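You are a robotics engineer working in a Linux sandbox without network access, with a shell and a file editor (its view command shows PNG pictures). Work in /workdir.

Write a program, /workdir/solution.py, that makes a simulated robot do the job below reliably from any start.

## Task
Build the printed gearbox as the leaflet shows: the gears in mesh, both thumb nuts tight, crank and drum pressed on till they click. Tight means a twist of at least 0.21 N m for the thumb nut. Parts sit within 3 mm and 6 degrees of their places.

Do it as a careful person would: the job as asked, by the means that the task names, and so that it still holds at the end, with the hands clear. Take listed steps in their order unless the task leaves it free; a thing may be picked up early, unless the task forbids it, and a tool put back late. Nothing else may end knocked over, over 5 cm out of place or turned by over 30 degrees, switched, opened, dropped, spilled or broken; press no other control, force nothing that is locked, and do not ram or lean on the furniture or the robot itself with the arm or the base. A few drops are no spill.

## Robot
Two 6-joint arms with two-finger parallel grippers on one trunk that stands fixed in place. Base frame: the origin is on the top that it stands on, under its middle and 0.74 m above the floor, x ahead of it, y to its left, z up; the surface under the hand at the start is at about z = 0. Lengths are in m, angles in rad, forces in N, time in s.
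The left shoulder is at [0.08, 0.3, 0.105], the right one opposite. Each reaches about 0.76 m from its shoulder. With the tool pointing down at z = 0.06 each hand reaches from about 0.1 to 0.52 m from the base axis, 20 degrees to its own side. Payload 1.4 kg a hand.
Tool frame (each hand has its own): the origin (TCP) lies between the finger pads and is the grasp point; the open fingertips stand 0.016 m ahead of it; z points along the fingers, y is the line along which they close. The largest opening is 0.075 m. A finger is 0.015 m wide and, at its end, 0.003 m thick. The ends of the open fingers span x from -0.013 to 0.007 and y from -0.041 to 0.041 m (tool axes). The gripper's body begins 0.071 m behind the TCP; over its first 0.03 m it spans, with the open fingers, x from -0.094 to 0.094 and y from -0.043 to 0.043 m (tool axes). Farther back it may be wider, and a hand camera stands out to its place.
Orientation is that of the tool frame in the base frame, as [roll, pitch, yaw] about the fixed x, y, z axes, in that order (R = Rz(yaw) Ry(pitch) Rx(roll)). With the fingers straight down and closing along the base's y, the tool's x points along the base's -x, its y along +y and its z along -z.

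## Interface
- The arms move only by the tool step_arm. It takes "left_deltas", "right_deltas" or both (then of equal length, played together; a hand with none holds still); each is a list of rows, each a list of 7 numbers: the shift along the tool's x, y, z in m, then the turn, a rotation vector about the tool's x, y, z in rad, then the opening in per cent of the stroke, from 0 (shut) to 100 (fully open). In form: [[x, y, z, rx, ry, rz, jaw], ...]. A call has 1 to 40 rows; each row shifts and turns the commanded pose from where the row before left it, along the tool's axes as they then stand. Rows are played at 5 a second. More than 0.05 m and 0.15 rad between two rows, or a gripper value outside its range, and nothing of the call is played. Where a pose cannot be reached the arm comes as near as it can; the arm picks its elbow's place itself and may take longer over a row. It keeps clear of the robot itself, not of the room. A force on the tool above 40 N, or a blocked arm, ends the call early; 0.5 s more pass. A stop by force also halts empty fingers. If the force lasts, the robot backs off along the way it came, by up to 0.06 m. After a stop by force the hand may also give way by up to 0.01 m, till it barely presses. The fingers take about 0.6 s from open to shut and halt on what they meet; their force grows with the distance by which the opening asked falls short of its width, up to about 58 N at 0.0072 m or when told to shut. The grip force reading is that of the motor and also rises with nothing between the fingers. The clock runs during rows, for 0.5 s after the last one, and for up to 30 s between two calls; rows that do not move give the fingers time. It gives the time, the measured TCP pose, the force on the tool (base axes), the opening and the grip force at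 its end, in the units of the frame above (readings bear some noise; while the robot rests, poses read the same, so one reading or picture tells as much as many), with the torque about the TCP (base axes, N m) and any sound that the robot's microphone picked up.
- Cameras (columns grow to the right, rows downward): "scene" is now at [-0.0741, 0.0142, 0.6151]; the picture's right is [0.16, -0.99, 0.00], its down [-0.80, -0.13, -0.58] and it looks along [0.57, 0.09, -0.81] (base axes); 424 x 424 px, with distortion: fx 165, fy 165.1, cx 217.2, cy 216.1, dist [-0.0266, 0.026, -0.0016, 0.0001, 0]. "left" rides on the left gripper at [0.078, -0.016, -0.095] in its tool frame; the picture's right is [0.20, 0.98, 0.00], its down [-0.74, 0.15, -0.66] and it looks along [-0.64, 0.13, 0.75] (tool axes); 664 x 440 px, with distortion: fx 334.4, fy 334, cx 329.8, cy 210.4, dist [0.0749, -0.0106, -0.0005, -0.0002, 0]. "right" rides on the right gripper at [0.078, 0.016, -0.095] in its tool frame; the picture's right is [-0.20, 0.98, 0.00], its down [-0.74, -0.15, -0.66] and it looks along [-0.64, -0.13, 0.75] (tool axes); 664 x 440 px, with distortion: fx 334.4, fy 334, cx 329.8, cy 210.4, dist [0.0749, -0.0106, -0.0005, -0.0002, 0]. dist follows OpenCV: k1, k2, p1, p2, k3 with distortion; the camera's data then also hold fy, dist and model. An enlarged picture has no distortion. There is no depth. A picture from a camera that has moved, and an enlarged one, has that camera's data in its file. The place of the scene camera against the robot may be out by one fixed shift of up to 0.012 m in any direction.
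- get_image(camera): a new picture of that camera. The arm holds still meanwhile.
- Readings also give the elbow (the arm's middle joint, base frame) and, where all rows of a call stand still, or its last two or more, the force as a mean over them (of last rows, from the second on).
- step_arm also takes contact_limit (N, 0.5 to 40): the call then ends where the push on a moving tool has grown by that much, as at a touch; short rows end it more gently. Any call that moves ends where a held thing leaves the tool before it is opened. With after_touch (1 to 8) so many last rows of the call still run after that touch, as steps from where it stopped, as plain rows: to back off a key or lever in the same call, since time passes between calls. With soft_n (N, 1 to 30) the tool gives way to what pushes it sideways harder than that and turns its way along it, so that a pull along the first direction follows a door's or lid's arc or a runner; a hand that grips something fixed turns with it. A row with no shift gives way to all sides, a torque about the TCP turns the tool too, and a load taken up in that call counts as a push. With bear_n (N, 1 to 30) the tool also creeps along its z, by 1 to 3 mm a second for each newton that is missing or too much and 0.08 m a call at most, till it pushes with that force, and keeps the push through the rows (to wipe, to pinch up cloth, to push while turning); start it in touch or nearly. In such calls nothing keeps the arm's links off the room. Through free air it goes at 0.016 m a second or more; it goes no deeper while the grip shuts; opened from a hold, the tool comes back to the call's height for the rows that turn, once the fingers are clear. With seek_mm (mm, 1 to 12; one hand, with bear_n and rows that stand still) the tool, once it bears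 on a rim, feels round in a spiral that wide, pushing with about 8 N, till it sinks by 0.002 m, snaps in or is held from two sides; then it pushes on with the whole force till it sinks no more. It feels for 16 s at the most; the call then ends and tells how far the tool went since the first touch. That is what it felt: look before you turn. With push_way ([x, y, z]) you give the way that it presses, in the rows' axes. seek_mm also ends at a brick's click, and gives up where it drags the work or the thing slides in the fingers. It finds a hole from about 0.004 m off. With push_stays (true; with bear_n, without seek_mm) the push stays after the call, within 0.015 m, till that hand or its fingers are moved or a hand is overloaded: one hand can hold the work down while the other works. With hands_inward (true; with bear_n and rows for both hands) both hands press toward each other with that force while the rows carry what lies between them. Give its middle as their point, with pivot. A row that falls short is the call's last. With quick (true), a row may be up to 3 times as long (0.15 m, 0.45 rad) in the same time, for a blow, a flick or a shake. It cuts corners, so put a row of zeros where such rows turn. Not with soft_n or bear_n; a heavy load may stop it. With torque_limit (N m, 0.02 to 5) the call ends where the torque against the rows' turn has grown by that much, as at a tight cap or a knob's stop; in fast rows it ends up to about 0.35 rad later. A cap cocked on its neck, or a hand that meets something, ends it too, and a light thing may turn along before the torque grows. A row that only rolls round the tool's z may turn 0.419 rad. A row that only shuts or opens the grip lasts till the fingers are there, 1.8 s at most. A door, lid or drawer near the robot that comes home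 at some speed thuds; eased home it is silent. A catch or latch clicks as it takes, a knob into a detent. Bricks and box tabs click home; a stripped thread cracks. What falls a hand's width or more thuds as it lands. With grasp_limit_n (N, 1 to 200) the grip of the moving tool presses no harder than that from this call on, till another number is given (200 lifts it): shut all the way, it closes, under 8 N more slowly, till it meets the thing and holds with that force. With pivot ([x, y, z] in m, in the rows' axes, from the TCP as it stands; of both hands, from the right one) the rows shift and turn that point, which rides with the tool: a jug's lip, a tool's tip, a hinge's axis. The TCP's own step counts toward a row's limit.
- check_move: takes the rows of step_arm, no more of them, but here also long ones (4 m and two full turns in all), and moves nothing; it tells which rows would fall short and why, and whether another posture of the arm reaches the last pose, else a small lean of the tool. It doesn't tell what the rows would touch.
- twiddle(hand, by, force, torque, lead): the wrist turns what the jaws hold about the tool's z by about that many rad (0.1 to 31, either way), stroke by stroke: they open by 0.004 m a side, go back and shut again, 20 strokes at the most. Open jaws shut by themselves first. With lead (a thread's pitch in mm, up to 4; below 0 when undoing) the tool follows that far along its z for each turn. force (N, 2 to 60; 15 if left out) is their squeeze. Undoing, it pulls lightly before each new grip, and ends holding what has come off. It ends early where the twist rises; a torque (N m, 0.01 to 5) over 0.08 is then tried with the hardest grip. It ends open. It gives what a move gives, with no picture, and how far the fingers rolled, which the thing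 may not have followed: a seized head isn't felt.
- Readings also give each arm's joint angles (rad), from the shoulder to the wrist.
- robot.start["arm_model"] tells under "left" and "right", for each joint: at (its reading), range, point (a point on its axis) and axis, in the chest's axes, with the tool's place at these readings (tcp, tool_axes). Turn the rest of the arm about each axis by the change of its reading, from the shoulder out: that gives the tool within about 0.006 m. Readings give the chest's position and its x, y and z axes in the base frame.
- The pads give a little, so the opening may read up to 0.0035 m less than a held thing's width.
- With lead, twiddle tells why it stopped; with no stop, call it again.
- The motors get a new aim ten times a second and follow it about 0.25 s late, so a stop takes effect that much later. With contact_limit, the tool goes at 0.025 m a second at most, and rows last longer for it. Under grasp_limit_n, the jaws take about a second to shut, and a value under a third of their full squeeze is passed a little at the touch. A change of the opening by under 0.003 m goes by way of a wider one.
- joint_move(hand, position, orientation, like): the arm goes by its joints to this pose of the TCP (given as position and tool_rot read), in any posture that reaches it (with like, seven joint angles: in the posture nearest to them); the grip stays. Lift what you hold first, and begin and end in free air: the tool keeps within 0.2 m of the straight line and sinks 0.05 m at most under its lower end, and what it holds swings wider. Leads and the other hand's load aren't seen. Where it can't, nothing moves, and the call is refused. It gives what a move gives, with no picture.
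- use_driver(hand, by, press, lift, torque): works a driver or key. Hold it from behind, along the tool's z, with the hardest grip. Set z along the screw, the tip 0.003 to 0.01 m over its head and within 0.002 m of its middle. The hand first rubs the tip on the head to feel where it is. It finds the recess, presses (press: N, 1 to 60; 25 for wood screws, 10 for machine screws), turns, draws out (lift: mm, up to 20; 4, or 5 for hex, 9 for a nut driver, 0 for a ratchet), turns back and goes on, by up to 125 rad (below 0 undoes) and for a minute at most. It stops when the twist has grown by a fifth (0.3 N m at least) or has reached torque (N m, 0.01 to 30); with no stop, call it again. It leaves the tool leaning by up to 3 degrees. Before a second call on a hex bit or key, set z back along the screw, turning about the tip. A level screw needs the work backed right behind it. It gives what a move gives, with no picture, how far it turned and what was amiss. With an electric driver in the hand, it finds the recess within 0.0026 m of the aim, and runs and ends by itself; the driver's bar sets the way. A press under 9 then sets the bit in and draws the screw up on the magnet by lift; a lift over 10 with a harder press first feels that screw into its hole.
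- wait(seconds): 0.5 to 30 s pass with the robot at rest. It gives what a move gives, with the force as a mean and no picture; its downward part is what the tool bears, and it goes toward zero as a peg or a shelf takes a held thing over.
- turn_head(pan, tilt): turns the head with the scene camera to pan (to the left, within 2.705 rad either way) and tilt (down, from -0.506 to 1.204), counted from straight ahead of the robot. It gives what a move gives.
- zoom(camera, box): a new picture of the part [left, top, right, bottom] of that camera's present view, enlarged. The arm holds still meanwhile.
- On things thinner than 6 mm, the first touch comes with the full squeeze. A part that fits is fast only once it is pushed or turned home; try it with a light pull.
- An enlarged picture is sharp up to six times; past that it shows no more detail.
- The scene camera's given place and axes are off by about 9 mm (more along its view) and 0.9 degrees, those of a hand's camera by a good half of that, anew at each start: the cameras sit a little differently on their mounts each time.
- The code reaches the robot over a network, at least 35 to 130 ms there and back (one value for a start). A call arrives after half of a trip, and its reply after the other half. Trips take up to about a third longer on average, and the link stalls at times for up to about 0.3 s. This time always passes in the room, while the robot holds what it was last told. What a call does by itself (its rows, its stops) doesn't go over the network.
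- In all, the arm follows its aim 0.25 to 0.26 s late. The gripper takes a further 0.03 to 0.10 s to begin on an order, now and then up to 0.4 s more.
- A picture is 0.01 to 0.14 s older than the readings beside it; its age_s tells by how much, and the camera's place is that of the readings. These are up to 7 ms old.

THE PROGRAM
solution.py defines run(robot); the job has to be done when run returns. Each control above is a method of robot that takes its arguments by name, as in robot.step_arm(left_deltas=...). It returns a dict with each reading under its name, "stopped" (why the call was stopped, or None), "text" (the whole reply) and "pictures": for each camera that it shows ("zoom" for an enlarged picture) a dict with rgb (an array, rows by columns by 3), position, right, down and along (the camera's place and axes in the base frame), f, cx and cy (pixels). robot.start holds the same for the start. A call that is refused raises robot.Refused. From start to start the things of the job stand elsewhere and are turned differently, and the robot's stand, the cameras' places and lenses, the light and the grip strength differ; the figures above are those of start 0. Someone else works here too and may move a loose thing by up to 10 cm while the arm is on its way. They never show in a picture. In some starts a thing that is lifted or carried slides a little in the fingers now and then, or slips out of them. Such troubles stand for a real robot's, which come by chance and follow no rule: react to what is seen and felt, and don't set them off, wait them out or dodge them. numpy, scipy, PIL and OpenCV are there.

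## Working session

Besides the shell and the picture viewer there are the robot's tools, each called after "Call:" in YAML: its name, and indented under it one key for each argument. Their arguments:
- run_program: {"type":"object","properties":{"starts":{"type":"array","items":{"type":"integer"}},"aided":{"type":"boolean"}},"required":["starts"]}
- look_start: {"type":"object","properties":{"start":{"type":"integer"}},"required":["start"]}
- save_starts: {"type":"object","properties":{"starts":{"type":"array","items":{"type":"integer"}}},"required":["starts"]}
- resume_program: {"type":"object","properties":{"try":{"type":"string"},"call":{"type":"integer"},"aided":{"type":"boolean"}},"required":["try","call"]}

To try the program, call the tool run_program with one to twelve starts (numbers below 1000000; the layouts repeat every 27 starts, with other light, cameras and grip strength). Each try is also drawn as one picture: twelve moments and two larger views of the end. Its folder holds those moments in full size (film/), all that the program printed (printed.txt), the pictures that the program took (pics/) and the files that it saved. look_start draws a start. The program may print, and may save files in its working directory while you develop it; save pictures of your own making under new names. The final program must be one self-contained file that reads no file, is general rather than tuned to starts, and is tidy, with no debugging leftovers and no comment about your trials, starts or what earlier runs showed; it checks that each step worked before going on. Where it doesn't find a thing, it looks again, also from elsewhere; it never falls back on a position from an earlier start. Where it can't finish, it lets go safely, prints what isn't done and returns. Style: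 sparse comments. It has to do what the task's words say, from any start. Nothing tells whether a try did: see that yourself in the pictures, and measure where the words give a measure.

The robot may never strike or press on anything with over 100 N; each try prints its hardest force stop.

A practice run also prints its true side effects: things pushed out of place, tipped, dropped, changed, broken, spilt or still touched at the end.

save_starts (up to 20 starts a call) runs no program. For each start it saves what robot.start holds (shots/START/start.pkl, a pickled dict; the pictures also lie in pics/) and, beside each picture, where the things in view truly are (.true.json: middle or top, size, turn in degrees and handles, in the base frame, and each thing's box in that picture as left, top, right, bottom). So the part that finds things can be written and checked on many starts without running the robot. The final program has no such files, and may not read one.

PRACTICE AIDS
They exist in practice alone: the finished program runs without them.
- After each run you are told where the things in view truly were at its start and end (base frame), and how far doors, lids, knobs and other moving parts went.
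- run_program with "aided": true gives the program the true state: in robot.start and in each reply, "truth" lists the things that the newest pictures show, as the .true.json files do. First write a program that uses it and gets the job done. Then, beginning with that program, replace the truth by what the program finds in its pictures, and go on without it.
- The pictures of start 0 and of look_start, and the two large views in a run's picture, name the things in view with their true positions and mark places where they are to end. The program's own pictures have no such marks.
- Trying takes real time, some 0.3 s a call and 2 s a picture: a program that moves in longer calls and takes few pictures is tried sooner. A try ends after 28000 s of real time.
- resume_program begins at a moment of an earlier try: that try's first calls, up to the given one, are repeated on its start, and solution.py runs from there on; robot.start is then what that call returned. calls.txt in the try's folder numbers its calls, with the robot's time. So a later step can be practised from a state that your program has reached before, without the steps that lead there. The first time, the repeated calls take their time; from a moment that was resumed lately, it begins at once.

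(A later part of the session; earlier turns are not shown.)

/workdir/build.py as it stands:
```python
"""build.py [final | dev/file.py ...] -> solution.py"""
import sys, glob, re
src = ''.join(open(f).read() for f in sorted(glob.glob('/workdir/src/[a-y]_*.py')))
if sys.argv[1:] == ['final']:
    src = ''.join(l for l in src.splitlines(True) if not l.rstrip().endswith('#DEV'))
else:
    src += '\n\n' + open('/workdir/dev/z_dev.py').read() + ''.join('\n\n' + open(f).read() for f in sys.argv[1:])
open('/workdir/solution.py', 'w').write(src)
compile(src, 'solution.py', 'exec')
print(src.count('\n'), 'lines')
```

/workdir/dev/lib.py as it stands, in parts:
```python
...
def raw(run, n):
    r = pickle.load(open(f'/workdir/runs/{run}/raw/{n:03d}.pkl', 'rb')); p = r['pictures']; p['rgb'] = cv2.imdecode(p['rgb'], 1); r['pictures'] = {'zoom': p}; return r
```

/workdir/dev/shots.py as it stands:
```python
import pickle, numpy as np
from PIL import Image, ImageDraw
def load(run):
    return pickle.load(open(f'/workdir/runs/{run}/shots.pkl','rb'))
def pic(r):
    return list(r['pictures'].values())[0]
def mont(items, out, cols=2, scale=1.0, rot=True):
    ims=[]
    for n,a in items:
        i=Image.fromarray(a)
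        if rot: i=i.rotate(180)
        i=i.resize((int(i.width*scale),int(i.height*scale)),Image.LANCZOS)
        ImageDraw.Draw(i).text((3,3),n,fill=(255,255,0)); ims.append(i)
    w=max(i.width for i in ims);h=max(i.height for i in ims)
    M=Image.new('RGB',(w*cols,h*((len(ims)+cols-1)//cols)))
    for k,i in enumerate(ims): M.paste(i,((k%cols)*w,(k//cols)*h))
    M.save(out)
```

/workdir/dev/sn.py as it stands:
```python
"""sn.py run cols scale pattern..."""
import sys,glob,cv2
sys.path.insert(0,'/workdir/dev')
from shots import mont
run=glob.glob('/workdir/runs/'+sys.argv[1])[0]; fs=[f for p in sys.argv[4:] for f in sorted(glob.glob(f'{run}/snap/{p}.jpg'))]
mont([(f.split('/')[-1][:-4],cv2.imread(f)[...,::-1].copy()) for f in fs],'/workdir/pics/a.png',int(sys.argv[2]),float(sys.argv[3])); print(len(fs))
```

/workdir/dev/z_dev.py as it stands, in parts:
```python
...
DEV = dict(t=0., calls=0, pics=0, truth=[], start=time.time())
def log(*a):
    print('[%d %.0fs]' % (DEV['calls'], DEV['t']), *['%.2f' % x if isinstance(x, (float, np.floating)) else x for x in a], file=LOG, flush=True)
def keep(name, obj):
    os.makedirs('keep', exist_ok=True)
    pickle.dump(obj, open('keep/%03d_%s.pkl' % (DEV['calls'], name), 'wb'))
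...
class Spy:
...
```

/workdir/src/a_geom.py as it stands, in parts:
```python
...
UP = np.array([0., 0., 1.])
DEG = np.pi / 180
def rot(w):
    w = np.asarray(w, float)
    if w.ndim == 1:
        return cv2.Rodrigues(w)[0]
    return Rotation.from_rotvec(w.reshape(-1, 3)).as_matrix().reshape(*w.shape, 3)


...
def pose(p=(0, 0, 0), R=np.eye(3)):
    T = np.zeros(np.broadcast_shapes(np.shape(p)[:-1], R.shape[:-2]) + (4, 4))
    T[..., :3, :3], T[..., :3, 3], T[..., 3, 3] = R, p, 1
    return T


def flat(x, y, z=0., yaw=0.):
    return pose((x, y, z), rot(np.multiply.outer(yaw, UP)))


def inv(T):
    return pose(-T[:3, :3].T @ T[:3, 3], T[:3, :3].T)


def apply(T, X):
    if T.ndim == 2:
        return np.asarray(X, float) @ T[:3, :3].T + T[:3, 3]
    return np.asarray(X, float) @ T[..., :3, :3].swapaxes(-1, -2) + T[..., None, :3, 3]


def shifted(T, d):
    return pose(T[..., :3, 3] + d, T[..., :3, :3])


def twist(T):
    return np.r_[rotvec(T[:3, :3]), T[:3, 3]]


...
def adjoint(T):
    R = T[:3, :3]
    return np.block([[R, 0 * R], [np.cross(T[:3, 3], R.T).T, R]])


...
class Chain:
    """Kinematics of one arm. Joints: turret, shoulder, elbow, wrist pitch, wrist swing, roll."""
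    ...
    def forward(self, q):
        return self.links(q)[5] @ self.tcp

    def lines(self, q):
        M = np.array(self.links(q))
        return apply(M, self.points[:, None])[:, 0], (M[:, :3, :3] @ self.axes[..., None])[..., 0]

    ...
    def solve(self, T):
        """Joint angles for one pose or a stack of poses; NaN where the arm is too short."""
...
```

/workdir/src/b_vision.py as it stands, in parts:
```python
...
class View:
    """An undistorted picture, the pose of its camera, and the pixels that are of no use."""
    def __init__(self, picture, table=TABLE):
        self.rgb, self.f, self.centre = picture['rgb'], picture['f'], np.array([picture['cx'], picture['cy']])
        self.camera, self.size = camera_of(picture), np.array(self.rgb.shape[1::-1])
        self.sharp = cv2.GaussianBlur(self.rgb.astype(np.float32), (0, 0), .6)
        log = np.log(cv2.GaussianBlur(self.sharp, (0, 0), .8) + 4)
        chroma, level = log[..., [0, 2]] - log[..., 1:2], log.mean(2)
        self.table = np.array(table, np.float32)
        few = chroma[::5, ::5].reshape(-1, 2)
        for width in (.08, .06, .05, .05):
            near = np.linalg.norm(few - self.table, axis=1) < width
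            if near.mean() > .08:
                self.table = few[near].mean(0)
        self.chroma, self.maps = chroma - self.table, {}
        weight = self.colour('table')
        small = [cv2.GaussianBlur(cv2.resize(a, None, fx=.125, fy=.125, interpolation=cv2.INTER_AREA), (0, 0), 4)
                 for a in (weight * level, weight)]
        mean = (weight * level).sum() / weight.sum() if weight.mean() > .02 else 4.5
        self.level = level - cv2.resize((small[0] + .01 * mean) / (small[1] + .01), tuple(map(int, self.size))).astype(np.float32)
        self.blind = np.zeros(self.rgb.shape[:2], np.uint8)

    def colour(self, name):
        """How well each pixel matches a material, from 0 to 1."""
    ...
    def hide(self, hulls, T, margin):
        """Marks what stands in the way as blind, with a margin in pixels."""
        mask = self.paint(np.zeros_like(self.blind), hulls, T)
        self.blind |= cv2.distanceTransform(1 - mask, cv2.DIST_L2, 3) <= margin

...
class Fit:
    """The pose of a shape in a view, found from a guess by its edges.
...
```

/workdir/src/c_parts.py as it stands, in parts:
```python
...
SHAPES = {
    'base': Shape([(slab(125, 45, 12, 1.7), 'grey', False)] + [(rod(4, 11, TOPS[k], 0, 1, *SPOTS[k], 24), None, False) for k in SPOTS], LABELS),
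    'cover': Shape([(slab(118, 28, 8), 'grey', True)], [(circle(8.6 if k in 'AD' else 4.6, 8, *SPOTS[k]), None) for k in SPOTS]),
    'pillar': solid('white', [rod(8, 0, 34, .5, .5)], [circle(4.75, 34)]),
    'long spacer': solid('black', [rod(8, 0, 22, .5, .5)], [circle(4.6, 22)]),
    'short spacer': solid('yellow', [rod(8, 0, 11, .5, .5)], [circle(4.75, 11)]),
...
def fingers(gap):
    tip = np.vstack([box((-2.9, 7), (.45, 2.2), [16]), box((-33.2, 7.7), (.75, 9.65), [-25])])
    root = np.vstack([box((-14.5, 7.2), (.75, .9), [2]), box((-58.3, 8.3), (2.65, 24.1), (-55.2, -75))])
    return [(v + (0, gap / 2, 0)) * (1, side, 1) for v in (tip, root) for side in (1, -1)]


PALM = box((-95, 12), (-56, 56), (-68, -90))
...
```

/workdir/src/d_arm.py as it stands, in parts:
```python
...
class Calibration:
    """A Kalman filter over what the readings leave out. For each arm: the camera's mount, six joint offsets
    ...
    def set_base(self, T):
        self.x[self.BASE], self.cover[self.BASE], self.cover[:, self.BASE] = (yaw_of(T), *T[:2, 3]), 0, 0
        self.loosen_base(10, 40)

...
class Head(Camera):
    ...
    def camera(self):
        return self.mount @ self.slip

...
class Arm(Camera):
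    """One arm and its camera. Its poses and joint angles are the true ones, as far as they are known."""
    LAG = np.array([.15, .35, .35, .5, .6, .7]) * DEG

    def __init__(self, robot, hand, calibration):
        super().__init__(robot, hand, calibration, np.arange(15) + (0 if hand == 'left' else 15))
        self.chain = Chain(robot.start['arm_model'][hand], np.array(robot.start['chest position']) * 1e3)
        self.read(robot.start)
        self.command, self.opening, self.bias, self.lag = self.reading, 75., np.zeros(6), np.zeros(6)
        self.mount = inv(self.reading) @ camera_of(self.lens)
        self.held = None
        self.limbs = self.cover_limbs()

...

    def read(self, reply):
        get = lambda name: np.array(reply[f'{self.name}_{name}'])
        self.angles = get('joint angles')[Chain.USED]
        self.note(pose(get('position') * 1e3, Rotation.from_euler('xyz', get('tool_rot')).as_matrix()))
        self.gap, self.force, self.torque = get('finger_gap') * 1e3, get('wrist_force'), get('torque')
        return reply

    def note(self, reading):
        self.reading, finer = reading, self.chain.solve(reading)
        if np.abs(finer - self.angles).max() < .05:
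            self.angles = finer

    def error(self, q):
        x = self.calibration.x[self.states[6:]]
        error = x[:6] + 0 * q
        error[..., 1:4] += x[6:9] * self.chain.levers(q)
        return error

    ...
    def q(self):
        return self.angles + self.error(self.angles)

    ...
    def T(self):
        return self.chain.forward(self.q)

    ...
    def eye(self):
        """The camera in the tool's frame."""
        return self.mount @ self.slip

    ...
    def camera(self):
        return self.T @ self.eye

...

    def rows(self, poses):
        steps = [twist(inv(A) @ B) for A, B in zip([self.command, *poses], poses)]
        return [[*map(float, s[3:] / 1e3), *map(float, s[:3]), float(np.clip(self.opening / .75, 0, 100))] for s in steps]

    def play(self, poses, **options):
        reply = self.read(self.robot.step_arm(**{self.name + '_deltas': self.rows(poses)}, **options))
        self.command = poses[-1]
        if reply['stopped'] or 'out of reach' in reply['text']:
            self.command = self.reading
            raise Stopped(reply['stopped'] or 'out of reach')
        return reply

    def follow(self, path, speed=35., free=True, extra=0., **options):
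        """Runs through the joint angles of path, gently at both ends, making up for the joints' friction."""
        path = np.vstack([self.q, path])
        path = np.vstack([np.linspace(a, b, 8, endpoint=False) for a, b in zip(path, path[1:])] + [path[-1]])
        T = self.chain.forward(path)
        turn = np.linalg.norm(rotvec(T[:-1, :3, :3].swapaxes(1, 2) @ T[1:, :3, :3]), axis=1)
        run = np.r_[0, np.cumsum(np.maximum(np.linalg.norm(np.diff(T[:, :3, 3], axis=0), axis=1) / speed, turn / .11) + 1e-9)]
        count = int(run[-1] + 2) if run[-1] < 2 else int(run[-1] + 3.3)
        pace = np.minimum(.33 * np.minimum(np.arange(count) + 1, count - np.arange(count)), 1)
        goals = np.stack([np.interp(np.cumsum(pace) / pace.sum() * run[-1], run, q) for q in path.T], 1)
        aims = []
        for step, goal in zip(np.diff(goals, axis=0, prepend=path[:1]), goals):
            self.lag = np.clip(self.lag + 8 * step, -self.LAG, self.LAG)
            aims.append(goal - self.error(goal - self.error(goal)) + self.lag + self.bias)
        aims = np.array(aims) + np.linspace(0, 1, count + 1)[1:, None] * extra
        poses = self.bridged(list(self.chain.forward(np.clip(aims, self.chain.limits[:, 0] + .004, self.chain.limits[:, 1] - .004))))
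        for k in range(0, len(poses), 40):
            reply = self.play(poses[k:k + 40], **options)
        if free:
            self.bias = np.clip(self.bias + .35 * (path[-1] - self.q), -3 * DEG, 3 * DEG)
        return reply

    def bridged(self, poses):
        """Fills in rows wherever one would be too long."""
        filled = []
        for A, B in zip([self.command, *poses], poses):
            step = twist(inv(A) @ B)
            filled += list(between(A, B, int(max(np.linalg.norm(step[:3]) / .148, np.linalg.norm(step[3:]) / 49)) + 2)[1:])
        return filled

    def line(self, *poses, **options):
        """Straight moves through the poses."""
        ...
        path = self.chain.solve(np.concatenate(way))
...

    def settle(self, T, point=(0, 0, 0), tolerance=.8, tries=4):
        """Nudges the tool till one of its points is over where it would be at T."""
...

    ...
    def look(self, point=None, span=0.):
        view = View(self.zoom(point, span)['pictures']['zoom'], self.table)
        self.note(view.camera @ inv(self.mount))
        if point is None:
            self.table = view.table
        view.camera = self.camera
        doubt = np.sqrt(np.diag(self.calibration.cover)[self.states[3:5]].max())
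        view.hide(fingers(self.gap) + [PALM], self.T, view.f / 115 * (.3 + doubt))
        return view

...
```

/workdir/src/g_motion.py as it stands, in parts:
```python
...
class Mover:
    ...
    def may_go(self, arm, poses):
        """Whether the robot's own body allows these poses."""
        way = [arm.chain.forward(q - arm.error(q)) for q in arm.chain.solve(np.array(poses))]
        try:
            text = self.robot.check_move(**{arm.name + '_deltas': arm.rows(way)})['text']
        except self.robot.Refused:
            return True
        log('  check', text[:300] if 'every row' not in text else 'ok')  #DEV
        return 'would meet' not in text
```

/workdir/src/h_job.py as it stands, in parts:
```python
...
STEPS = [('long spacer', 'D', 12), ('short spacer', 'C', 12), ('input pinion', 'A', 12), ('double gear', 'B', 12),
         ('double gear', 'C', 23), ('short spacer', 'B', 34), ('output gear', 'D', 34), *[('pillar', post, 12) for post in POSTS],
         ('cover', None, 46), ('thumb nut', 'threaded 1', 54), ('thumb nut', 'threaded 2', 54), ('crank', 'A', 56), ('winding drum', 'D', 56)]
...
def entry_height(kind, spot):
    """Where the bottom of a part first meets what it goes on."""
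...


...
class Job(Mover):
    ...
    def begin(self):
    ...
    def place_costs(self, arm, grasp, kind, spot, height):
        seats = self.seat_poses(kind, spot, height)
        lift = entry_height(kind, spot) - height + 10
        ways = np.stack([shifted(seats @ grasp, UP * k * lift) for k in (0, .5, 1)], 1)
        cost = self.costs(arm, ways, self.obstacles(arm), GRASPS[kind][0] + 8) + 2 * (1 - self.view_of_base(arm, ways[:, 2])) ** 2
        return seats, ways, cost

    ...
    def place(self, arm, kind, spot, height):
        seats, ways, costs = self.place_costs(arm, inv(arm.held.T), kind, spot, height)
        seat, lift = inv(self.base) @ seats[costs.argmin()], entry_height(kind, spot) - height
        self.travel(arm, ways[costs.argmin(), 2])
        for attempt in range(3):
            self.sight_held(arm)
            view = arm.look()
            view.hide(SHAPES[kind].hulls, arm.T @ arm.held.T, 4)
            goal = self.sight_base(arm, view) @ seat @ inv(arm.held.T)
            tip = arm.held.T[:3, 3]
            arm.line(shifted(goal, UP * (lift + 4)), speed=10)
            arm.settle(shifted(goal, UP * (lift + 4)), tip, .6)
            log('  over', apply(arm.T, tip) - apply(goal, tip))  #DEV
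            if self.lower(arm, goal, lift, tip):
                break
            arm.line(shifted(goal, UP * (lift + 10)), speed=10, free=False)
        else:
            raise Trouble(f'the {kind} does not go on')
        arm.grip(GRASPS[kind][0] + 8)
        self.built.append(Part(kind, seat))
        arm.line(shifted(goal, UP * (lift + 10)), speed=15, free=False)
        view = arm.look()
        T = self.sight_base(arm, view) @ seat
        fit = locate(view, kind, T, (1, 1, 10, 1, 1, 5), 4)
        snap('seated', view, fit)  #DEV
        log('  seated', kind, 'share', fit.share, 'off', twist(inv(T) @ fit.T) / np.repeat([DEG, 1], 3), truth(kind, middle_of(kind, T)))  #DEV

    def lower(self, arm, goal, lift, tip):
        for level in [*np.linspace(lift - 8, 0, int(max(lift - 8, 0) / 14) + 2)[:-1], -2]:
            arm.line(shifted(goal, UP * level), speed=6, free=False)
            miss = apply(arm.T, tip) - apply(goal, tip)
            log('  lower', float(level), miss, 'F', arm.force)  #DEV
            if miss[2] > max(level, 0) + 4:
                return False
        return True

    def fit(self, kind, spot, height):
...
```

Call:
run_program:
  starts: [0]
  aided: true

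```text
start 0: the program ran to its end; ended at 243 s after 38 calls; force stops 0; side effects: none; picture: runs/016_start0/film.png
truly, at the start (base frame, m): gearbox base middle [0.308, 0.067, 0.033], turned -85.0 degrees; pillar middle [0.174, -0.022, 0.017], turned 95.0 degrees; pillar middle [0.492, -0.255, 0.017], turned 125.0 degrees; pillar middle [0.276, -0.111, 0.017], turned -2.0 degrees; pillar middle [0.343, -0.207, 0.017], turned 146.0 degrees; short spacer middle [0.208, -0.254, 0.006], turned 43.0 degrees; long spacer middle [0.387, -0.148, 0.011], turned 50.0 degrees; double gear middle [0.205, 0.237, 0.011], turned -8.0 degrees; double gear middle [0.098, 0.067, 0.011], turned 64.0 degrees; output gear middle [0.227, 0.329, 0.017], turned -158.0 degrees; gearbox cover middle [0.43, 0.08, 0.004], turned 81.0 degrees; thumb nut middle [0.568, -0.228, 0.007], turned 61.0 degrees; thumb nut middle [0.523, -0.107, 0.007], turned -130.0 degrees; crank middle [0.281, 0.263, 0.015], turned 4.0 degrees; winding drum middle [0.414, 0.249, 0.009], turned 68.0 degrees; burnt hot end middle [0.435, -0.365, 0.007], turned -90.0 degrees
truly, at the end (base frame, m): gearbox base middle [0.308, 0.067, 0.033], turned -85.0 degrees; pillar middle [0.174, -0.022, 0.017], turned 95.0 degrees; pillar middle [0.492, -0.255, 0.017], turned 125.0 degrees; pillar middle [0.276, -0.111, 0.017], turned -2.0 degrees; pillar middle [0.343, -0.207, 0.017], turned 146.0 degrees; short spacer middle [0.208, -0.254, 0.006], turned 43.0 degrees; long spacer middle [0.387, -0.148, 0.011], turned 50.0 degrees; double gear middle [0.205, 0.237, 0.011], turned -8.0 degrees; double gear middle [0.098, 0.067, 0.011], turned 64.0 degrees; output gear middle [0.227, 0.329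, 0.017], turned -158.0 degrees; gearbox cover middle [0.43, 0.08, 0.004], turned 81.0 degrees; thumb nut middle [0.568, -0.228, 0.007], turned 61.0 degrees; thumb nut middle [0.523, -0.107, 0.007], turned -130.0 degrees; crank middle [0.281, 0.263, 0.015], turned 4.0 degrees; winding drum middle [0.414, 0.249, 0.009], turned 68.0 degrees; burnt hot end middle [0.435, -0.365, 0.007], turned -90.0 degrees
```

```bash
cd /workdir && cut -c1-430 runs/016_start0/log.txt | head -60
```

```text
[2 4s] zero 0.4 -0.5 0.2 -1.6 0.0 0.5
[6 39s] x .04 0.4 -0.5 0.2 -1.9 -0.0 0.4 | 0.2 -0.5 0.1 -2.0 0.0 0.3 | 0.2 -0.5 0.1 -2.0 0.1 0.4 | 0.2 -0.5 0.1 -2.0 0.2 0.5
[7 47s] x -.14 0.2 -0.4 0.1 -4.9 -0.7 -0.0
[11 82s] rz .0004 0.3 -0.4 0.3 -5.2 -1.3 -0.2 | 0.3 -0.4 0.9 -5.2 -0.7 -0.2 | 0.3 -0.4 1.5 -5.3 -0.6 0.1 | 0.3 -0.4 2.3 -5.6 -0.7 -0.0
[12 90s] rz -.0014 0.2 -0.0 0.4 -4.8 0.7 0.3
[20 160s] z .5 x40 0.2 0.4 0.3 -2.4 0.3 -0.2 | 0.2 0.4 0.2 -2.7 0.4 -0.6 | 0.2 0.4 0.2 -3.1 0.5 0.0 | 0.2 0.6 0.3 -2.5 0.3 0.5 | 0.2 0.4 0.2 -2.5 0.5 -0.1 | 0.2 0.3 0.3 -2.9 -0.6 -0.5 | 0.2 0.4 0.2 -2.3 0.1 0.2 | 0.2 0.4 0.2 -2.9 0.2 -0.1
[30 174s] z 5 x4 0.2 0.6 0.2 -2.2 0.2 0.5 | 0.2 0.6 0.2 -2.3 -0.0 -0.6 | 0.2 0.7 0.2 -1.8 0.5 -0.1 | 0.2 0.6 0.2 -2.2 0.6 -0.6 | 0.2 0.6 0.2 -2.4 0.4 -0.4 | 0.2 0.4 0.2 -2.9 0.2 -0.6 | 0.2 0.6 0.1 -2.2 0.7 -0.5 | 0.2 0.6 0.1 -2.4 0.9 -0.5 | 0.2 0.6 0.1 -2.2 0.6 -0.9 | 0.2 0.6 0.1 -2.2 0.7 -0.5
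[38 243s] z 5 x40 0.2 0.6 0.1 -2.0 0.6 -0.6 | 0.2 0.6 0.1 -2.1 0.6 -0.4 | 0.2 0.7 0.1 -1.7 1.0 0.4 | 0.2 0.4 0.1 -2.8 0.4 -0.8 | 0.2 0.6 0.2 -2.2 0.3 -0.1 | 0.2 0.6 0.1 -2.1 0.7 -0.4 | 0.2 0.7 0.1 -1.4 0.7 0.4 | 0.2 0.6 0.1 -1.7 -0.0 0.4
```

```bash
cd /workdir
cat > /tmp/t.py <<'E'
import sys; sys.path.insert(0,'/workdir/dev')
from lib import *
D=pickle.load(open(glob.glob('/workdir/runs/014_start0/keep/*D.pkl')[0],'rb'))
class R: start=pickle.load(open('/workdir/shots/0/start.pkl','rb'))
cal=Calibration(); a=Arm(R,'left',cal); B=flat(308,67,0,-85*DEG); cal.set_base(B)
rec=[]; M=None
for d in D:
    if 'n' not in d: continue
    v=View(pic(raw('014_start0',d['n']))); a.angles=d['q2']; a.note(v.camera@inv(a.mount)); v.camera=a.camera; v.hide(fingers(75)+[PALM],a.T,14)
    if M is None:
        f=max([Fit(v,SHAPES['base'],B,(4,4,4,20,20,20),60,B@flat(u,0)) for u in (0,14,-14,28,-28)],key=lambda f:f.count); M=f.T
    f=Fit(v,SHAPES['base'],M,(1,1,1,4,4,4),8)
    rec.append((d['tag'],a.angles.copy(),twist(f.T@inv(M)),f.share,a.chain.lines(a.q)))
P,A=rec[0][4]; J=np.c_[A,np.cross(P,A)].T; W=np.diag([200,200,200,1,1,1])@adjoint(inv(pose((300,120,50))))
for t,q,x,sh,_ in rec:
    dq=-np.linalg.solve((W@J).T@(W@J)+np.eye(6)*400,(W@J).T@W@x)
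    print(t,' '.join('%5.2f'%v for v in (q-rec[0][1])/DEG),'| true-read',' '.join('%5.2f'%v for v in dq/DEG),'| mm',(W@x)[3:],'%.2f'%sh)
E
python3 /tmp/t.py
```

```text
stair  0.00  0.00  0.00  0.00  0.00  0.00 | true-read  0.00 -0.00  0.00 -0.00  0.00  0.00 | mm [ 0. -0.  0.] 0.89
stair  0.02  0.19 -0.30  0.46  0.43  0.59 | true-read  0.04  0.13 -0.12  0.06  0.06  0.02 | mm [-0.18  0.09  0.12] 0.89
stair  0.20  0.58 -0.61  0.68  0.74  0.73 | true-read  0.07  0.11 -0.08  0.08  0.06  0.03 | mm [0.19 0.09 0.16] 0.88
stair  0.40  0.70 -0.84  1.09  1.06  1.46 | true-read  0.09  0.13 -0.10  0.11  0.08  0.05 | mm [0.25 0.07 0.17] 0.90
stair  0.60  0.88 -0.83  1.19  1.96  2.21 | true-read  0.11  0.12 -0.13  0.14  0.08 -0.01 | mm [0.26 0.14 0.02] 0.89
stair  0.68  1.10 -1.10  1.59  2.24  2.38 | true-read  0.04  0.15 -0.20  0.20  0.06  0.02 | mm [ 0.09 -0.04 -0.18] 0.91
stair  0.70  1.33 -1.39  1.94  2.50  2.45 | true-read  0.04  0.07 -0.11  0.16  0.06  0.02 | mm [ 0.27 -0.18 -0.14] 0.91
stair  0.98  1.63 -1.76  2.33  3.25  3.31 | true-read  0.07  0.08 -0.10  0.12  0.04 -0.00 | mm [ 0.3   0.08 -0.04] 0.90
stair  0.98  1.64 -1.79  2.37  3.28  3.32 | true-read  0.08  0.05 -0.06  0.12  0.07  0.01 | mm [ 0.38 -0.05 -0.04] 0.89
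stair  1.00  1.86 -1.99  2.71  3.59  3.87 | true-read  0.07  0.10 -0.16  0.21  0.03  0.00 | mm [ 0.41  0.01 -0.27] 0.89
stair  0.95  1.82 -1.94  2.68  3.75  3.80 | true-read  0.29  0.10 -0.14  0.21  0.12  0.09 | mm [ 1.03  0.64 -0.15] 0.89
stair  0.90  1.62 -1.49  2.63  3.61  3.75 | true-read  0.35  0.21 -0.24  0.26  0.26  0.12 | mm [ 0.77  0.55 -0.03] 0.89
stair  0.67  1.53 -1.33  2.26  3.34  3.51 | true-read  0.30  0.13 -0.15  0.25  0.28  0.08 | mm [ 0.82  0.08 -0.06] 0.89
stair  0.62  1.05 -1.02  1.99  2.78  3.02 | true-read  0.34  0.17 -0.18  0.25  0.33  0.11 | mm [0.83 0.15 0.08] 0.91
stair  0.59  0.85 -0.81  1.78  2.45  2.43 | true-read  0.38  0.20 -0.18  0.18  0.31  0.13 | mm [0.66 0.61 0.18] 0.91
stair  0.32  0.68 -0.53  1.41  1.95  2.12 | true-read  0.37  0.16 -0.09  0.15  0.32  0.13 | mm [0.82 0.37 0.36] 0.90
stair  0.33  0.69 -0.59  1.41  1.65  1.64 | true-read  0.35  0.17 -0.08  0.13  0.30  0.09 | mm [0.78 0.36 0.47] 0.90
stair  0.11  0.27 -0.17  0.80  1.10  1.39 | true-read  0.33  0.25 -0.18  0.16  0.32  0.10 | mm [0.46 0.38 0.48] 0.90
uni3  0.76  0.81 -0.80  1.27  2.30  2.33 | true-read  0.12  0.04 -0.11  0.03 -0.05  0.01 | mm [ 0.15  0.92 -0.3 ] 0.90
uni3  0.63  1.10 -1.06  1.47  2.09  2.24 | true-read  0.03  0.07 -0.18  0.12 -0.00 -0.05 | mm [-0.2   0.26 -0.46] 0.90
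uni3  0.78  0.85 -0.89  1.40  2.42  2.47 | true-read  0.08  0.12 -0.16  0.11 -0.05 -0.03 | mm [ 0.15  0.59 -0.11] 0.90
uni3  0.69  1.05 -0.91  1.29  2.23  2.40 | true-read -0.01  0.12 -0.24  0.11 -0.06 -0.12 | mm [-0.47  0.41 -0.45] 0.89
uni3  0.54  0.85 -1.34  1.85  1.97  2.16 | true-read  0.02  0.08 -0.12  0.10  0.02 -0.06 | mm [-0.08  0.02 -0.11] 0.90
uni3  0.72  1.02 -0.94  1.42  2.09  2.34 | true-read  0.10  0.07 -0.12  0.03  0.04  0.03 | mm [-0.11  0.57 -0.17] 0.90
uni3  0.62  1.32 -1.12  1.20  2.16  2.34 | true-read  0.15  0.07 -0.10  0.04  0.02  0.01 | mm [ 0.22  0.72 -0.07] 0.90
uni3  0.50  1.55 -1.77  1.76  2.13  2.41 | true-read  0.02  0.10 -0.19  0.12 -0.03 -0.08 | mm [-0.19  0.34 -0.36] 0.90
```

```bash
cd /workdir && python3 dev/sn.py 013_start0 3 .8 '028*' '038*' '039*' '068*'
```

```text
5
```

View /workdir/pics/a.png

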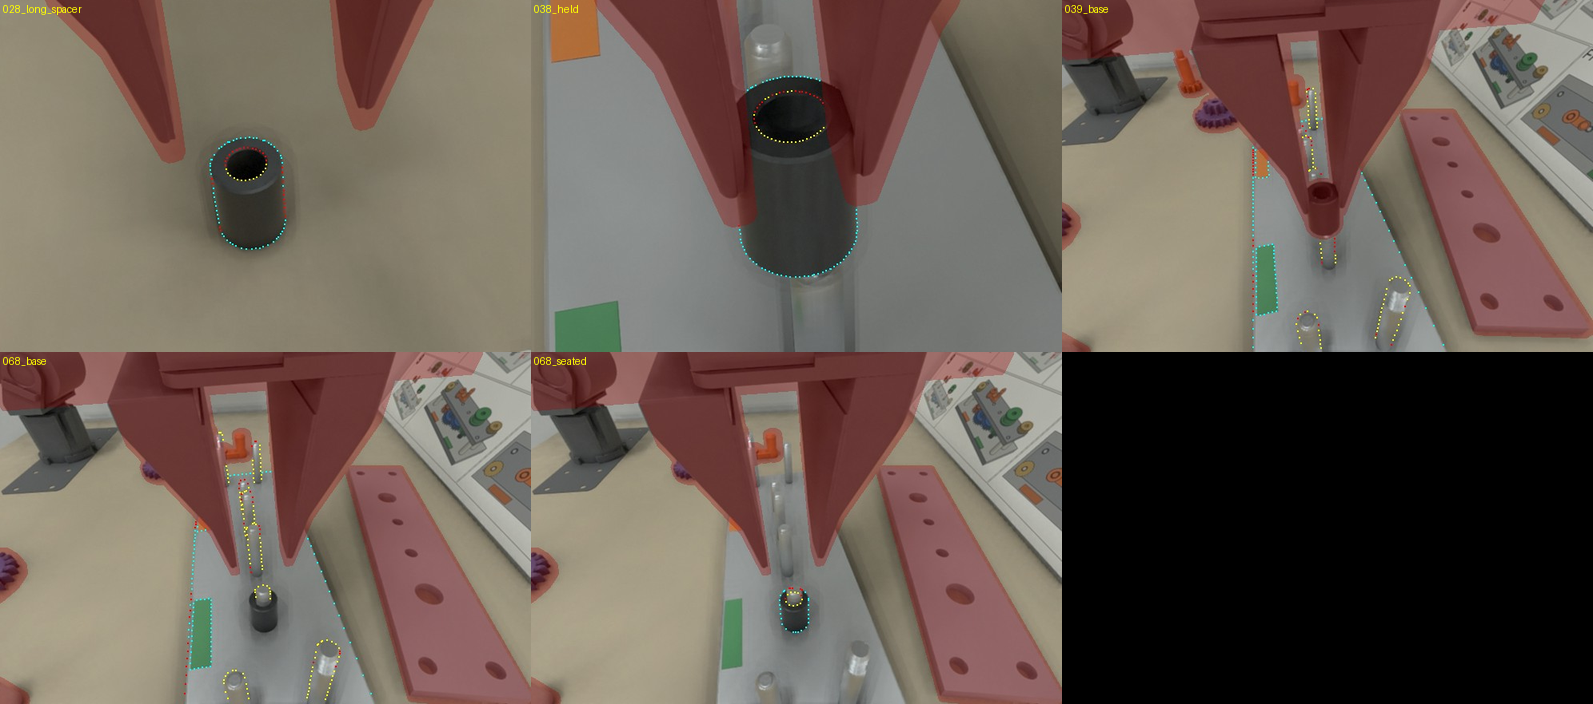

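```bash
cd /workdir && python3 - <<'E'
p='src/d_arm.py'; s=open(p).read()
s=s.replace("""    LAG = np.array([.15, .35, .35, .5, .6, .7]) * DEG
""","""    PLAY = np.array([.14, 0, 0, 0, .14, 0]) * DEG
    LAG = np.array([.08, .25, .2, .4, .5, .55]) * DEG + PLAY
""")
s=s.replace("""        self.read(robot.start)
        self.command, self.opening, self.bias, self.lag = self.reading, 75., np.zeros(6), np.zeros(6)
""","""        self.angles, self.slack, self.bias, self.lag = np.zeros((4, 6))
        self.read(robot.start)
        self.command, self.opening = self.reading, 75.
""")
old=s[s.index("    def read(self, reply):"):s.index("    def error(self, q):")]
new='''    def read(self, reply):
        get = lambda name: np.array(reply[f'{self.name}_{name}'])
        self.note(pose(get('position') * 1e3, Rotation.from_euler('xyz', get('tool_rot')).as_matrix()), get('joint angles')[Chain.USED])
        self.gap, self.force, self.torque = get('finger_gap') * 1e3, get('wrist_force'), get('torque')
        return reply

    def note(self, reading, angles):
        self.reading, finer = reading, self.chain.solve(reading)
        self.turn_motors(finer if np.abs(finer - angles).max() < .05 else angles)

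    def turn_motors(self, angles):
        self.slack, self.angles = np.clip(self.slack + self.angles - angles, -self.PLAY, self.PLAY), angles

'''
s=s.replace(old,new)
s=s.replace("return self.angles + self.error(self.angles)","return self.angles + self.error(self.angles) + self.slack")
s=s.replace("self.note(view.camera @ inv(self.mount))","self.note(view.camera @ inv(self.mount), self.angles)")
old=s[s.index("    def rows(self, poses):"):s.index("        if reply['stopped'] or 'out of reach'")]
new='''    def rows(self, poses):
        """The rows for these poses, rounded as the robot takes them, and where they end."""
        rows, end = [], self.command
        for T in poses:
            turn, shift = np.round(twist(inv(end) @ T).reshape(2, 3) / [[1], [1e3]], 4)
            rows.append([*map(float, shift), *map(float, turn), float(np.clip(self.opening / .75, 0, 100))])
            end = end @ pose(shift * 1e3, rot(turn))
        return rows, end

    def play(self, poses, **options):
        rows, self.command = self.rows(poses)
        reply = self.read(self.robot.step_arm(**{self.name + '_deltas': rows}, **options))
'''
s=s.replace(old,new)
old=s[s.index("        aims = []\n"):s.index("    def bridged(self, poses):")]
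new='''        motors, aims = goals - self.error(goals - self.error(goals)), []
        for step, motor in zip(np.diff(goals, axis=0, prepend=path[:1]), motors):
            self.lag = np.clip(self.lag + 8 * step, -self.LAG, self.LAG)
            aims.append(np.clip(motor + self.lag + self.bias, self.chain.limits[:, 0] + .004, self.chain.limits[:, 1] - .004))
        poses = self.bridged(list(self.chain.forward(np.array(aims + aims[-1:] * (speed < 20)))))
        for motor in motors[:-2]:
            self.turn_motors(motor - self.slack)
        for k in range(0, len(poses), 40):
            reply = self.play(poses[k:k + 40], **options)
        DEV.setdefault('moves', []).append((self.name, path[0], path[-1], self.q, aims[-1] - self.angles, self.lag, self.bias, free, speed, self.gap))  #DEV
        if free:
            self.bias = np.clip(self.bias + .5 * (path[-1] - self.q), -3 * DEG, 3 * DEG)
        return reply

'''
s=s.replace(old,new).replace("speed=35., free=True, extra=0., **options","speed=35., free=True, **options")
s=s.replace("            self.turn_motors(motor - self.slack)","            self.turn_motors(motor)")
open(p,'w').write(s)
p='src/g_motion.py'; s=open(p).read()
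s=s.replace("arm.rows(way)})","arm.rows(way)[0]})")
open(p,'w').write(s)
p='src/h_job.py'; s=open(p).read()
s=s.replace("""            arm.line(shifted(goal, UP * (lift + 4)), speed=10)
            arm.settle(shifted(goal, UP * (lift + 4)), tip, .6)
""","""            arm.line(shifted(goal, UP * (lift + 6)), speed=10)
            log('  first', apply(arm.T, tip) - apply(goal, tip))  #DEV
            arm.line(shifted(goal, UP * (lift + 2.5)), speed=10)
            arm.settle(shifted(goal, UP * (lift + 2.5)), tip, .7, 3)
""")
s=s.replace("np.linspace(lift - 8, 0, int(max(lift - 8, 0) / 14) + 2)[:-1], -2]","np.linspace(lift - 7, 0, int(max(lift - 7, 0) / 16) + 2)[:-1], -1.5]").replace("max(level, 0) + 4:","max(level, 0) + 3:")
s=s.replace("lift = entry_height(kind, spot) - height + 10\n","lift = entry_height(kind, spot) - height + 11\n")
open(p,'w').write(s)
E
cat > /tmp/t.py <<'E'
import sys; sys.path.insert(0,'/workdir/dev')
from lib import *
v=View(pic(raw('013_start0',28))); w=View(pic(raw('013_start0',38)))
for u in (v,w):
    print(u.table)
    for x,y in ((352,170),(352,200),(352,255),(330,100),(100,100),(440,330),(140,400)): print((x,y),u.rgb[y,x],u.chroma[y,x],u.level[y,x],u.colour('table')[y,x],u.colour('black')[y,x])
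E
python3 /tmp/t.py
```

```text
[ 0.07 -0.22]
(352, 170) [25 24 19] [-0.02  0.06] -0.37952042 1.0 0.0
(352, 200) [40 44 43] [-0.14  0.21] 0.18979168 0.0 0.0
(352, 255) [28 29 28] [-0.1  0.2] -0.65970755 0.0 1.0
(330, 100) [101  92  73] [0.01 0.  ] 0.16741896 1.0 0.0
(100, 100) [109 101  79] [-0.   -0.01] 0.02824688 1.0 0.0
(440, 330) [86 80 62] [-0.   -0.01] 0.05702591 1.0 0.0
(140, 400) [105  97  76] [-0. -0.] 0.075746536 1.0 0.0
[ 0.07 -0.23]
(352, 170) [26 27 26] [-0.09  0.18] -0.28292513 0.0 0.10975043
(352, 200) [27 28 25] [-0.11  0.14] -0.26489615 0.0 0.049653847
(352, 255) [17 18 17] [-0.13  0.2 ] -0.89466643 0.0 1.0
(330, 100) [27 29 28] [-0.11  0.2 ] -0.6930647 0.0 1.0
(100, 100) [85 88 85] [-0.1  0.2] 0.51324415 0.0 0.0
(440, 330) [36 37 35] [-0.08  0.18] -0.5830462 0.0 1.0
(140, 400) [61 57 44] [-0.01 -0.  ] -0.123467445 1.0 0.0
```

```bash
cd /workdir && python3 - <<'E'
p='src/b_vision.py'; s=open(p).read()
old=s[s.index("        weight = self.colour('table')\n"):s.index("        self.blind = np.zeros(self.rgb.shape[:2]")]
new='''        weight = self.colour('table')
        mean = float((weight * level).sum() / weight.sum()) if weight.mean() > .02 else 4.5
        for blur in (14, 4):
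            small = [cv2.GaussianBlur(cv2.resize(a, None, fx=.125, fy=.125, interpolation=cv2.INTER_AREA), (0, 0), blur)
                     for a in (weight * level, weight)]
            self.level = level - cv2.resize((small[0] + .02 * mean) / (small[1] + .02), tuple(map(int, self.size)))
            weight = weight * (self.level > -.45)
'''
s=s.replace(old,new)
open(p,'w').write(s)
E
python3 /tmp/t.py | head -5
cat > dev/x7.py <<'E'
def run(robot):
    job = Job(Spy(robot))
    try:
        job.begin()
        for step in STEPS[:12]:
            job.fit(*step)
            keep('state', (job.calibration.x, job.calibration.cover, [(p.kind, p.T) for p in job.loose], [(p.kind, p.T) for p in job.built], job.room.walls))
    except Exception:
        log(traceback.format_exc())
    keep('moves', DEV['moves'])
    log('real', time.time() - DEV['start'])
E
python3 build.py dev/x7.py
```

```text
[ 0.07 -0.22]
(352, 170) [25 24 19] [-0.02  0.06] -1.0113566 1.0 1.0
(352, 200) [40 44 43] [-0.14  0.21] -0.40819526 0.0 0.5273175
(352, 255) [28 29 28] [-0.1  0.2] -0.8394675 0.0 1.0
(330, 100) [101  92  73] [0.01 0.  ] 0.031080723 1.0 0.0
1398 lines
```

Call:
run_program:
  starts: [0,4]
  aided: true

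```text
start 0: the program ran to its end; ended at 104 s after 46 calls; force stops 0; side effects: none; picture: runs/017_start0/film.png
truly, at the start (base frame, m): gearbox base middle [0.308, 0.067, 0.033], turned -85.0 degrees; pillar middle [0.174, -0.022, 0.017], turned 95.0 degrees; pillar middle [0.492, -0.255, 0.017], turned 125.0 degrees; pillar middle [0.276, -0.111, 0.017], turned -2.0 degrees; pillar middle [0.343, -0.207, 0.017], turned 146.0 degrees; short spacer middle [0.208, -0.254, 0.006], turned 43.0 degrees; long spacer middle [0.387, -0.148, 0.011], turned 50.0 degrees; double gear middle [0.205, 0.237, 0.011], turned -8.0 degrees; double gear middle [0.098, 0.067, 0.011], turned 64.0 degrees; output gear middle [0.227, 0.329, 0.017], turned -158.0 degrees; gearbox cover middle [0.43, 0.08, 0.004], turned 81.0 degrees; thumb nut middle [0.568, -0.228, 0.007], turned 61.0 degrees; thumb nut middle [0.523, -0.107, 0.007], turned -130.0 degrees; crank middle [0.281, 0.263, 0.015], turned 4.0 degrees; winding drum middle [0.414, 0.249, 0.009], turned 68.0 degrees; burnt hot end middle [0.435, -0.365, 0.007], turned -90.0 degrees
truly, at the end (base frame, m): gearbox base middle [0.308, 0.067, 0.033], turned -85.0 degrees; pillar middle [0.174, -0.022, 0.017], turned 95.0 degrees; pillar middle [0.492, -0.255, 0.017], turned 125.0 degrees; pillar middle [0.276, -0.111, 0.017], turned -2.0 degrees; pillar middle [0.343, -0.207, 0.017], turned 146.0 degrees; short spacer middle [0.208, -0.254, 0.006], turned 43.0 degrees; short spacer middle [0.287, -0.231, 0.006], turned 118.0 degrees; long spacer middle [0.313, 0.01, 0.023], turned 123.0 degrees; double gear middle [0.205, 0.237, 0.011], turned -8.0 degrees; double gear middle [0.098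, 0.067, 0.011], turned 64.0 degrees; input pinion middle [0.148, 0.334, 0.028], turned 12.0 degrees; output gear middle [0.227, 0.329, 0.017], turned -158.0 degrees; gearbox cover middle [0.43, 0.08, 0.004], turned 81.0 degrees; thumb nut middle [0.568, -0.228, 0.007], turned 61.0 degrees; thumb nut middle [0.523, -0.107, 0.007], turned -130.0 degrees; crank middle [0.281, 0.263, 0.015], turned 4.0 degrees

start 4: the program ran to its end; ended at 215 s after 127 calls; force stops 0; side effects: gb gear1 is still touched; picture: runs/017_start4/film.png
truly, at the start (base frame, m): gearbox base middle [0.328, 0.04, 0.033], turned -84.0 degrees; pillar middle [0.478, -0.211, 0.017], turned 126.0 degrees; pillar middle [0.154, -0.032, 0.017], turned -119.0 degrees; pillar middle [0.067, -0.083, 0.017], turned 66.0 degrees; pillar middle [0.124, -0.196, 0.017], turned 93.0 degrees; long spacer middle [0.304, -0.125, 0.011], turned 65.0 degrees; double gear middle [0.211, -0.013, 0.011], turned -94.0 degrees; double gear middle [0.271, 0.346, 0.011], turned -170.0 degrees; input pinion middle [0.224, 0.162, 0.028], turned -36.0 degrees; output gear middle [0.324, 0.261, 0.017], turned -92.0 degrees; gearbox cover middle [0.459, 0.09, 0.004], turned -87.0 degrees; thumb nut middle [0.149, 0.012, 0.007], turned -96.0 degrees; thumb nut middle [0.365, -0.174, 0.007], turned -129.0 degrees; crank middle [0.193, 0.075, 0.015], turned -104.0 degrees; winding drum middle [0.436, 0.263, 0.009], turned 24.0 degrees; burnt hot end middle [0.435, -0.365, 0.007], turned -90.0 degrees
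truly, at the end (base frame, m): gearbox base middle [0.328, 0.04, 0.033], turned -84.0 degrees; pillar middle [0.478, -0.211, 0.017], turned 126.0 degrees; pillar middle [0.154, -0.032, 0.017], turned -119.0 degrees; pillar middle [0.067, -0.083, 0.017], turned 66.0 degrees; pillar middle [0.124, -0.196, 0.017], turned 93.0 degrees; short spacer middle [0.241, -0.232, 0.006], turned -91.0 degrees; long spacer middle [0.334, -0.017, 0.023], turned 147.0 degrees; double gear middle [0.211, -0.013, 0.011], turned -94.0 degrees; double gear middle [0.325, 0.059, 0.075], turned 69.0 degrees; input pinion middle [0.322, 0.097, 0.04], turned -48.0 degrees; output gear middle [0.349, 0.349, 0.017], turned -86.0 degrees; gearbox cover middle [0.459, 0.09, 0.004], turned -87.0 degrees; thumb nut middle [0.149, 0.012, 0.007], turned -96.0 degrees; thumb nut middle [0.365, -0.174, 0.007], turned -129.0 degrees; crank middle [0.193, 0.075, 0.015], turned -104.0 degrees; winding drum middle [0.436, 0.263, 0.009], turned 24.0 degrees
```

```bash
cd /workdir && grep -v -e stock -e travel -e '  base' -e '  at ' runs/017_start0/log.txt | cut -c1-190 | head -90
```

```text
[12 7s] base from afar (308.7 55.4 0.0 yaw -85.7 lean 0.0) truth [308.  67.  33.] yaw -85.0 tilt 0
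[25 41s] STEP long spacer D right cost 1.42 tilt 8.00 (389.4 -146.4 0.0 yaw 0.3 lean 0.0)
[28 73s]   sight long spacer score 0.87 share 0.78 moved [-0.7  0.5 -2.5] (388.7 -145.9 -2.5 yaw -3.2 lean 0.3)
[31 77s]   grasp miss [ 0.  -0.   0.6]
[32 78s]   gap 14.00 of 16
[35 86s]   held long spacer share 0.91 n 77 support 0.39 moved [ 0.1 -0.7 -0.7 -0.7  0.   1.9] sd [0.2 0.2 2.4 0.1 0.  0.1] truth [310.  10.  67.] err [ 2.8 -0.2  0. ] yaw 123.0 tilt 0
[37 87s]   first [ 2.   1.7 37.1]
[39 90s]   over [ 0.2 -0.  32.7]
[40 91s]   lower 23.00 [ 0.3 -0.3 21.3] F [1.1 1.  1.1]
[41 93s]   lower 11.50 [ 0.1 -0.1 11.5] F [-0.5 -0.5  1.6]
[42 95s]   lower -1.50 [-0.8 -0.6  0.1] F [1.5 0.6 8.4]
[45 99s]   seated long spacer share 0.79 off [-0.   0.1  0.4  0.4  0.3 -1. ] truth [313.  10.  23.] err [3.7 1.3 0.5] yaw 123.0 tilt 0
[45 99s] STEP short spacer C right cost 5.29 tilt 8.00 (209.4 -252.2 0.0 yaw -2.3 lean 0.0)
[46 104s]    < step_arm {} None right hand out of reach, approached as far as the arm can: row 15 (row 15: the arm would meet the robot's body; short by 0.022 m and 0.0 rad)
[46 104s] Traceback (most recent call last):
  File "solution.py", line 1393, in run
    job.fit(*step)
    ~~~~~~~^^^^^^^
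  File "solution.py", line 1332, in fit
    self.pick(arm, part, tilt, way)
    ~~~~~~~~~^^^^^^^^^^^^^^^^^^^^^^
  File "solution.py", line 1258, in pick
    ~~~~~~~~~~~^^^^^^^^^^^^^^
    arm.follow(np.vstack([up[1:-1], best[1], down[::-1][1:]]))
    ~~~~~~~~~~^^^^^^^^^^^^^^^^^^^^^^^^^^^^^^^^^^^^^^^^^^^^^^^^
  File "solution.py", line 734, in follow
    reply = self.play(poses[k:k + 40], **options)
  File "solution.py", line 713, in play
    raise Stopped(reply['stopped'] or 'out of reach')
<run_path>.Stopped: out of reach

[46 104s] real 144.10
```

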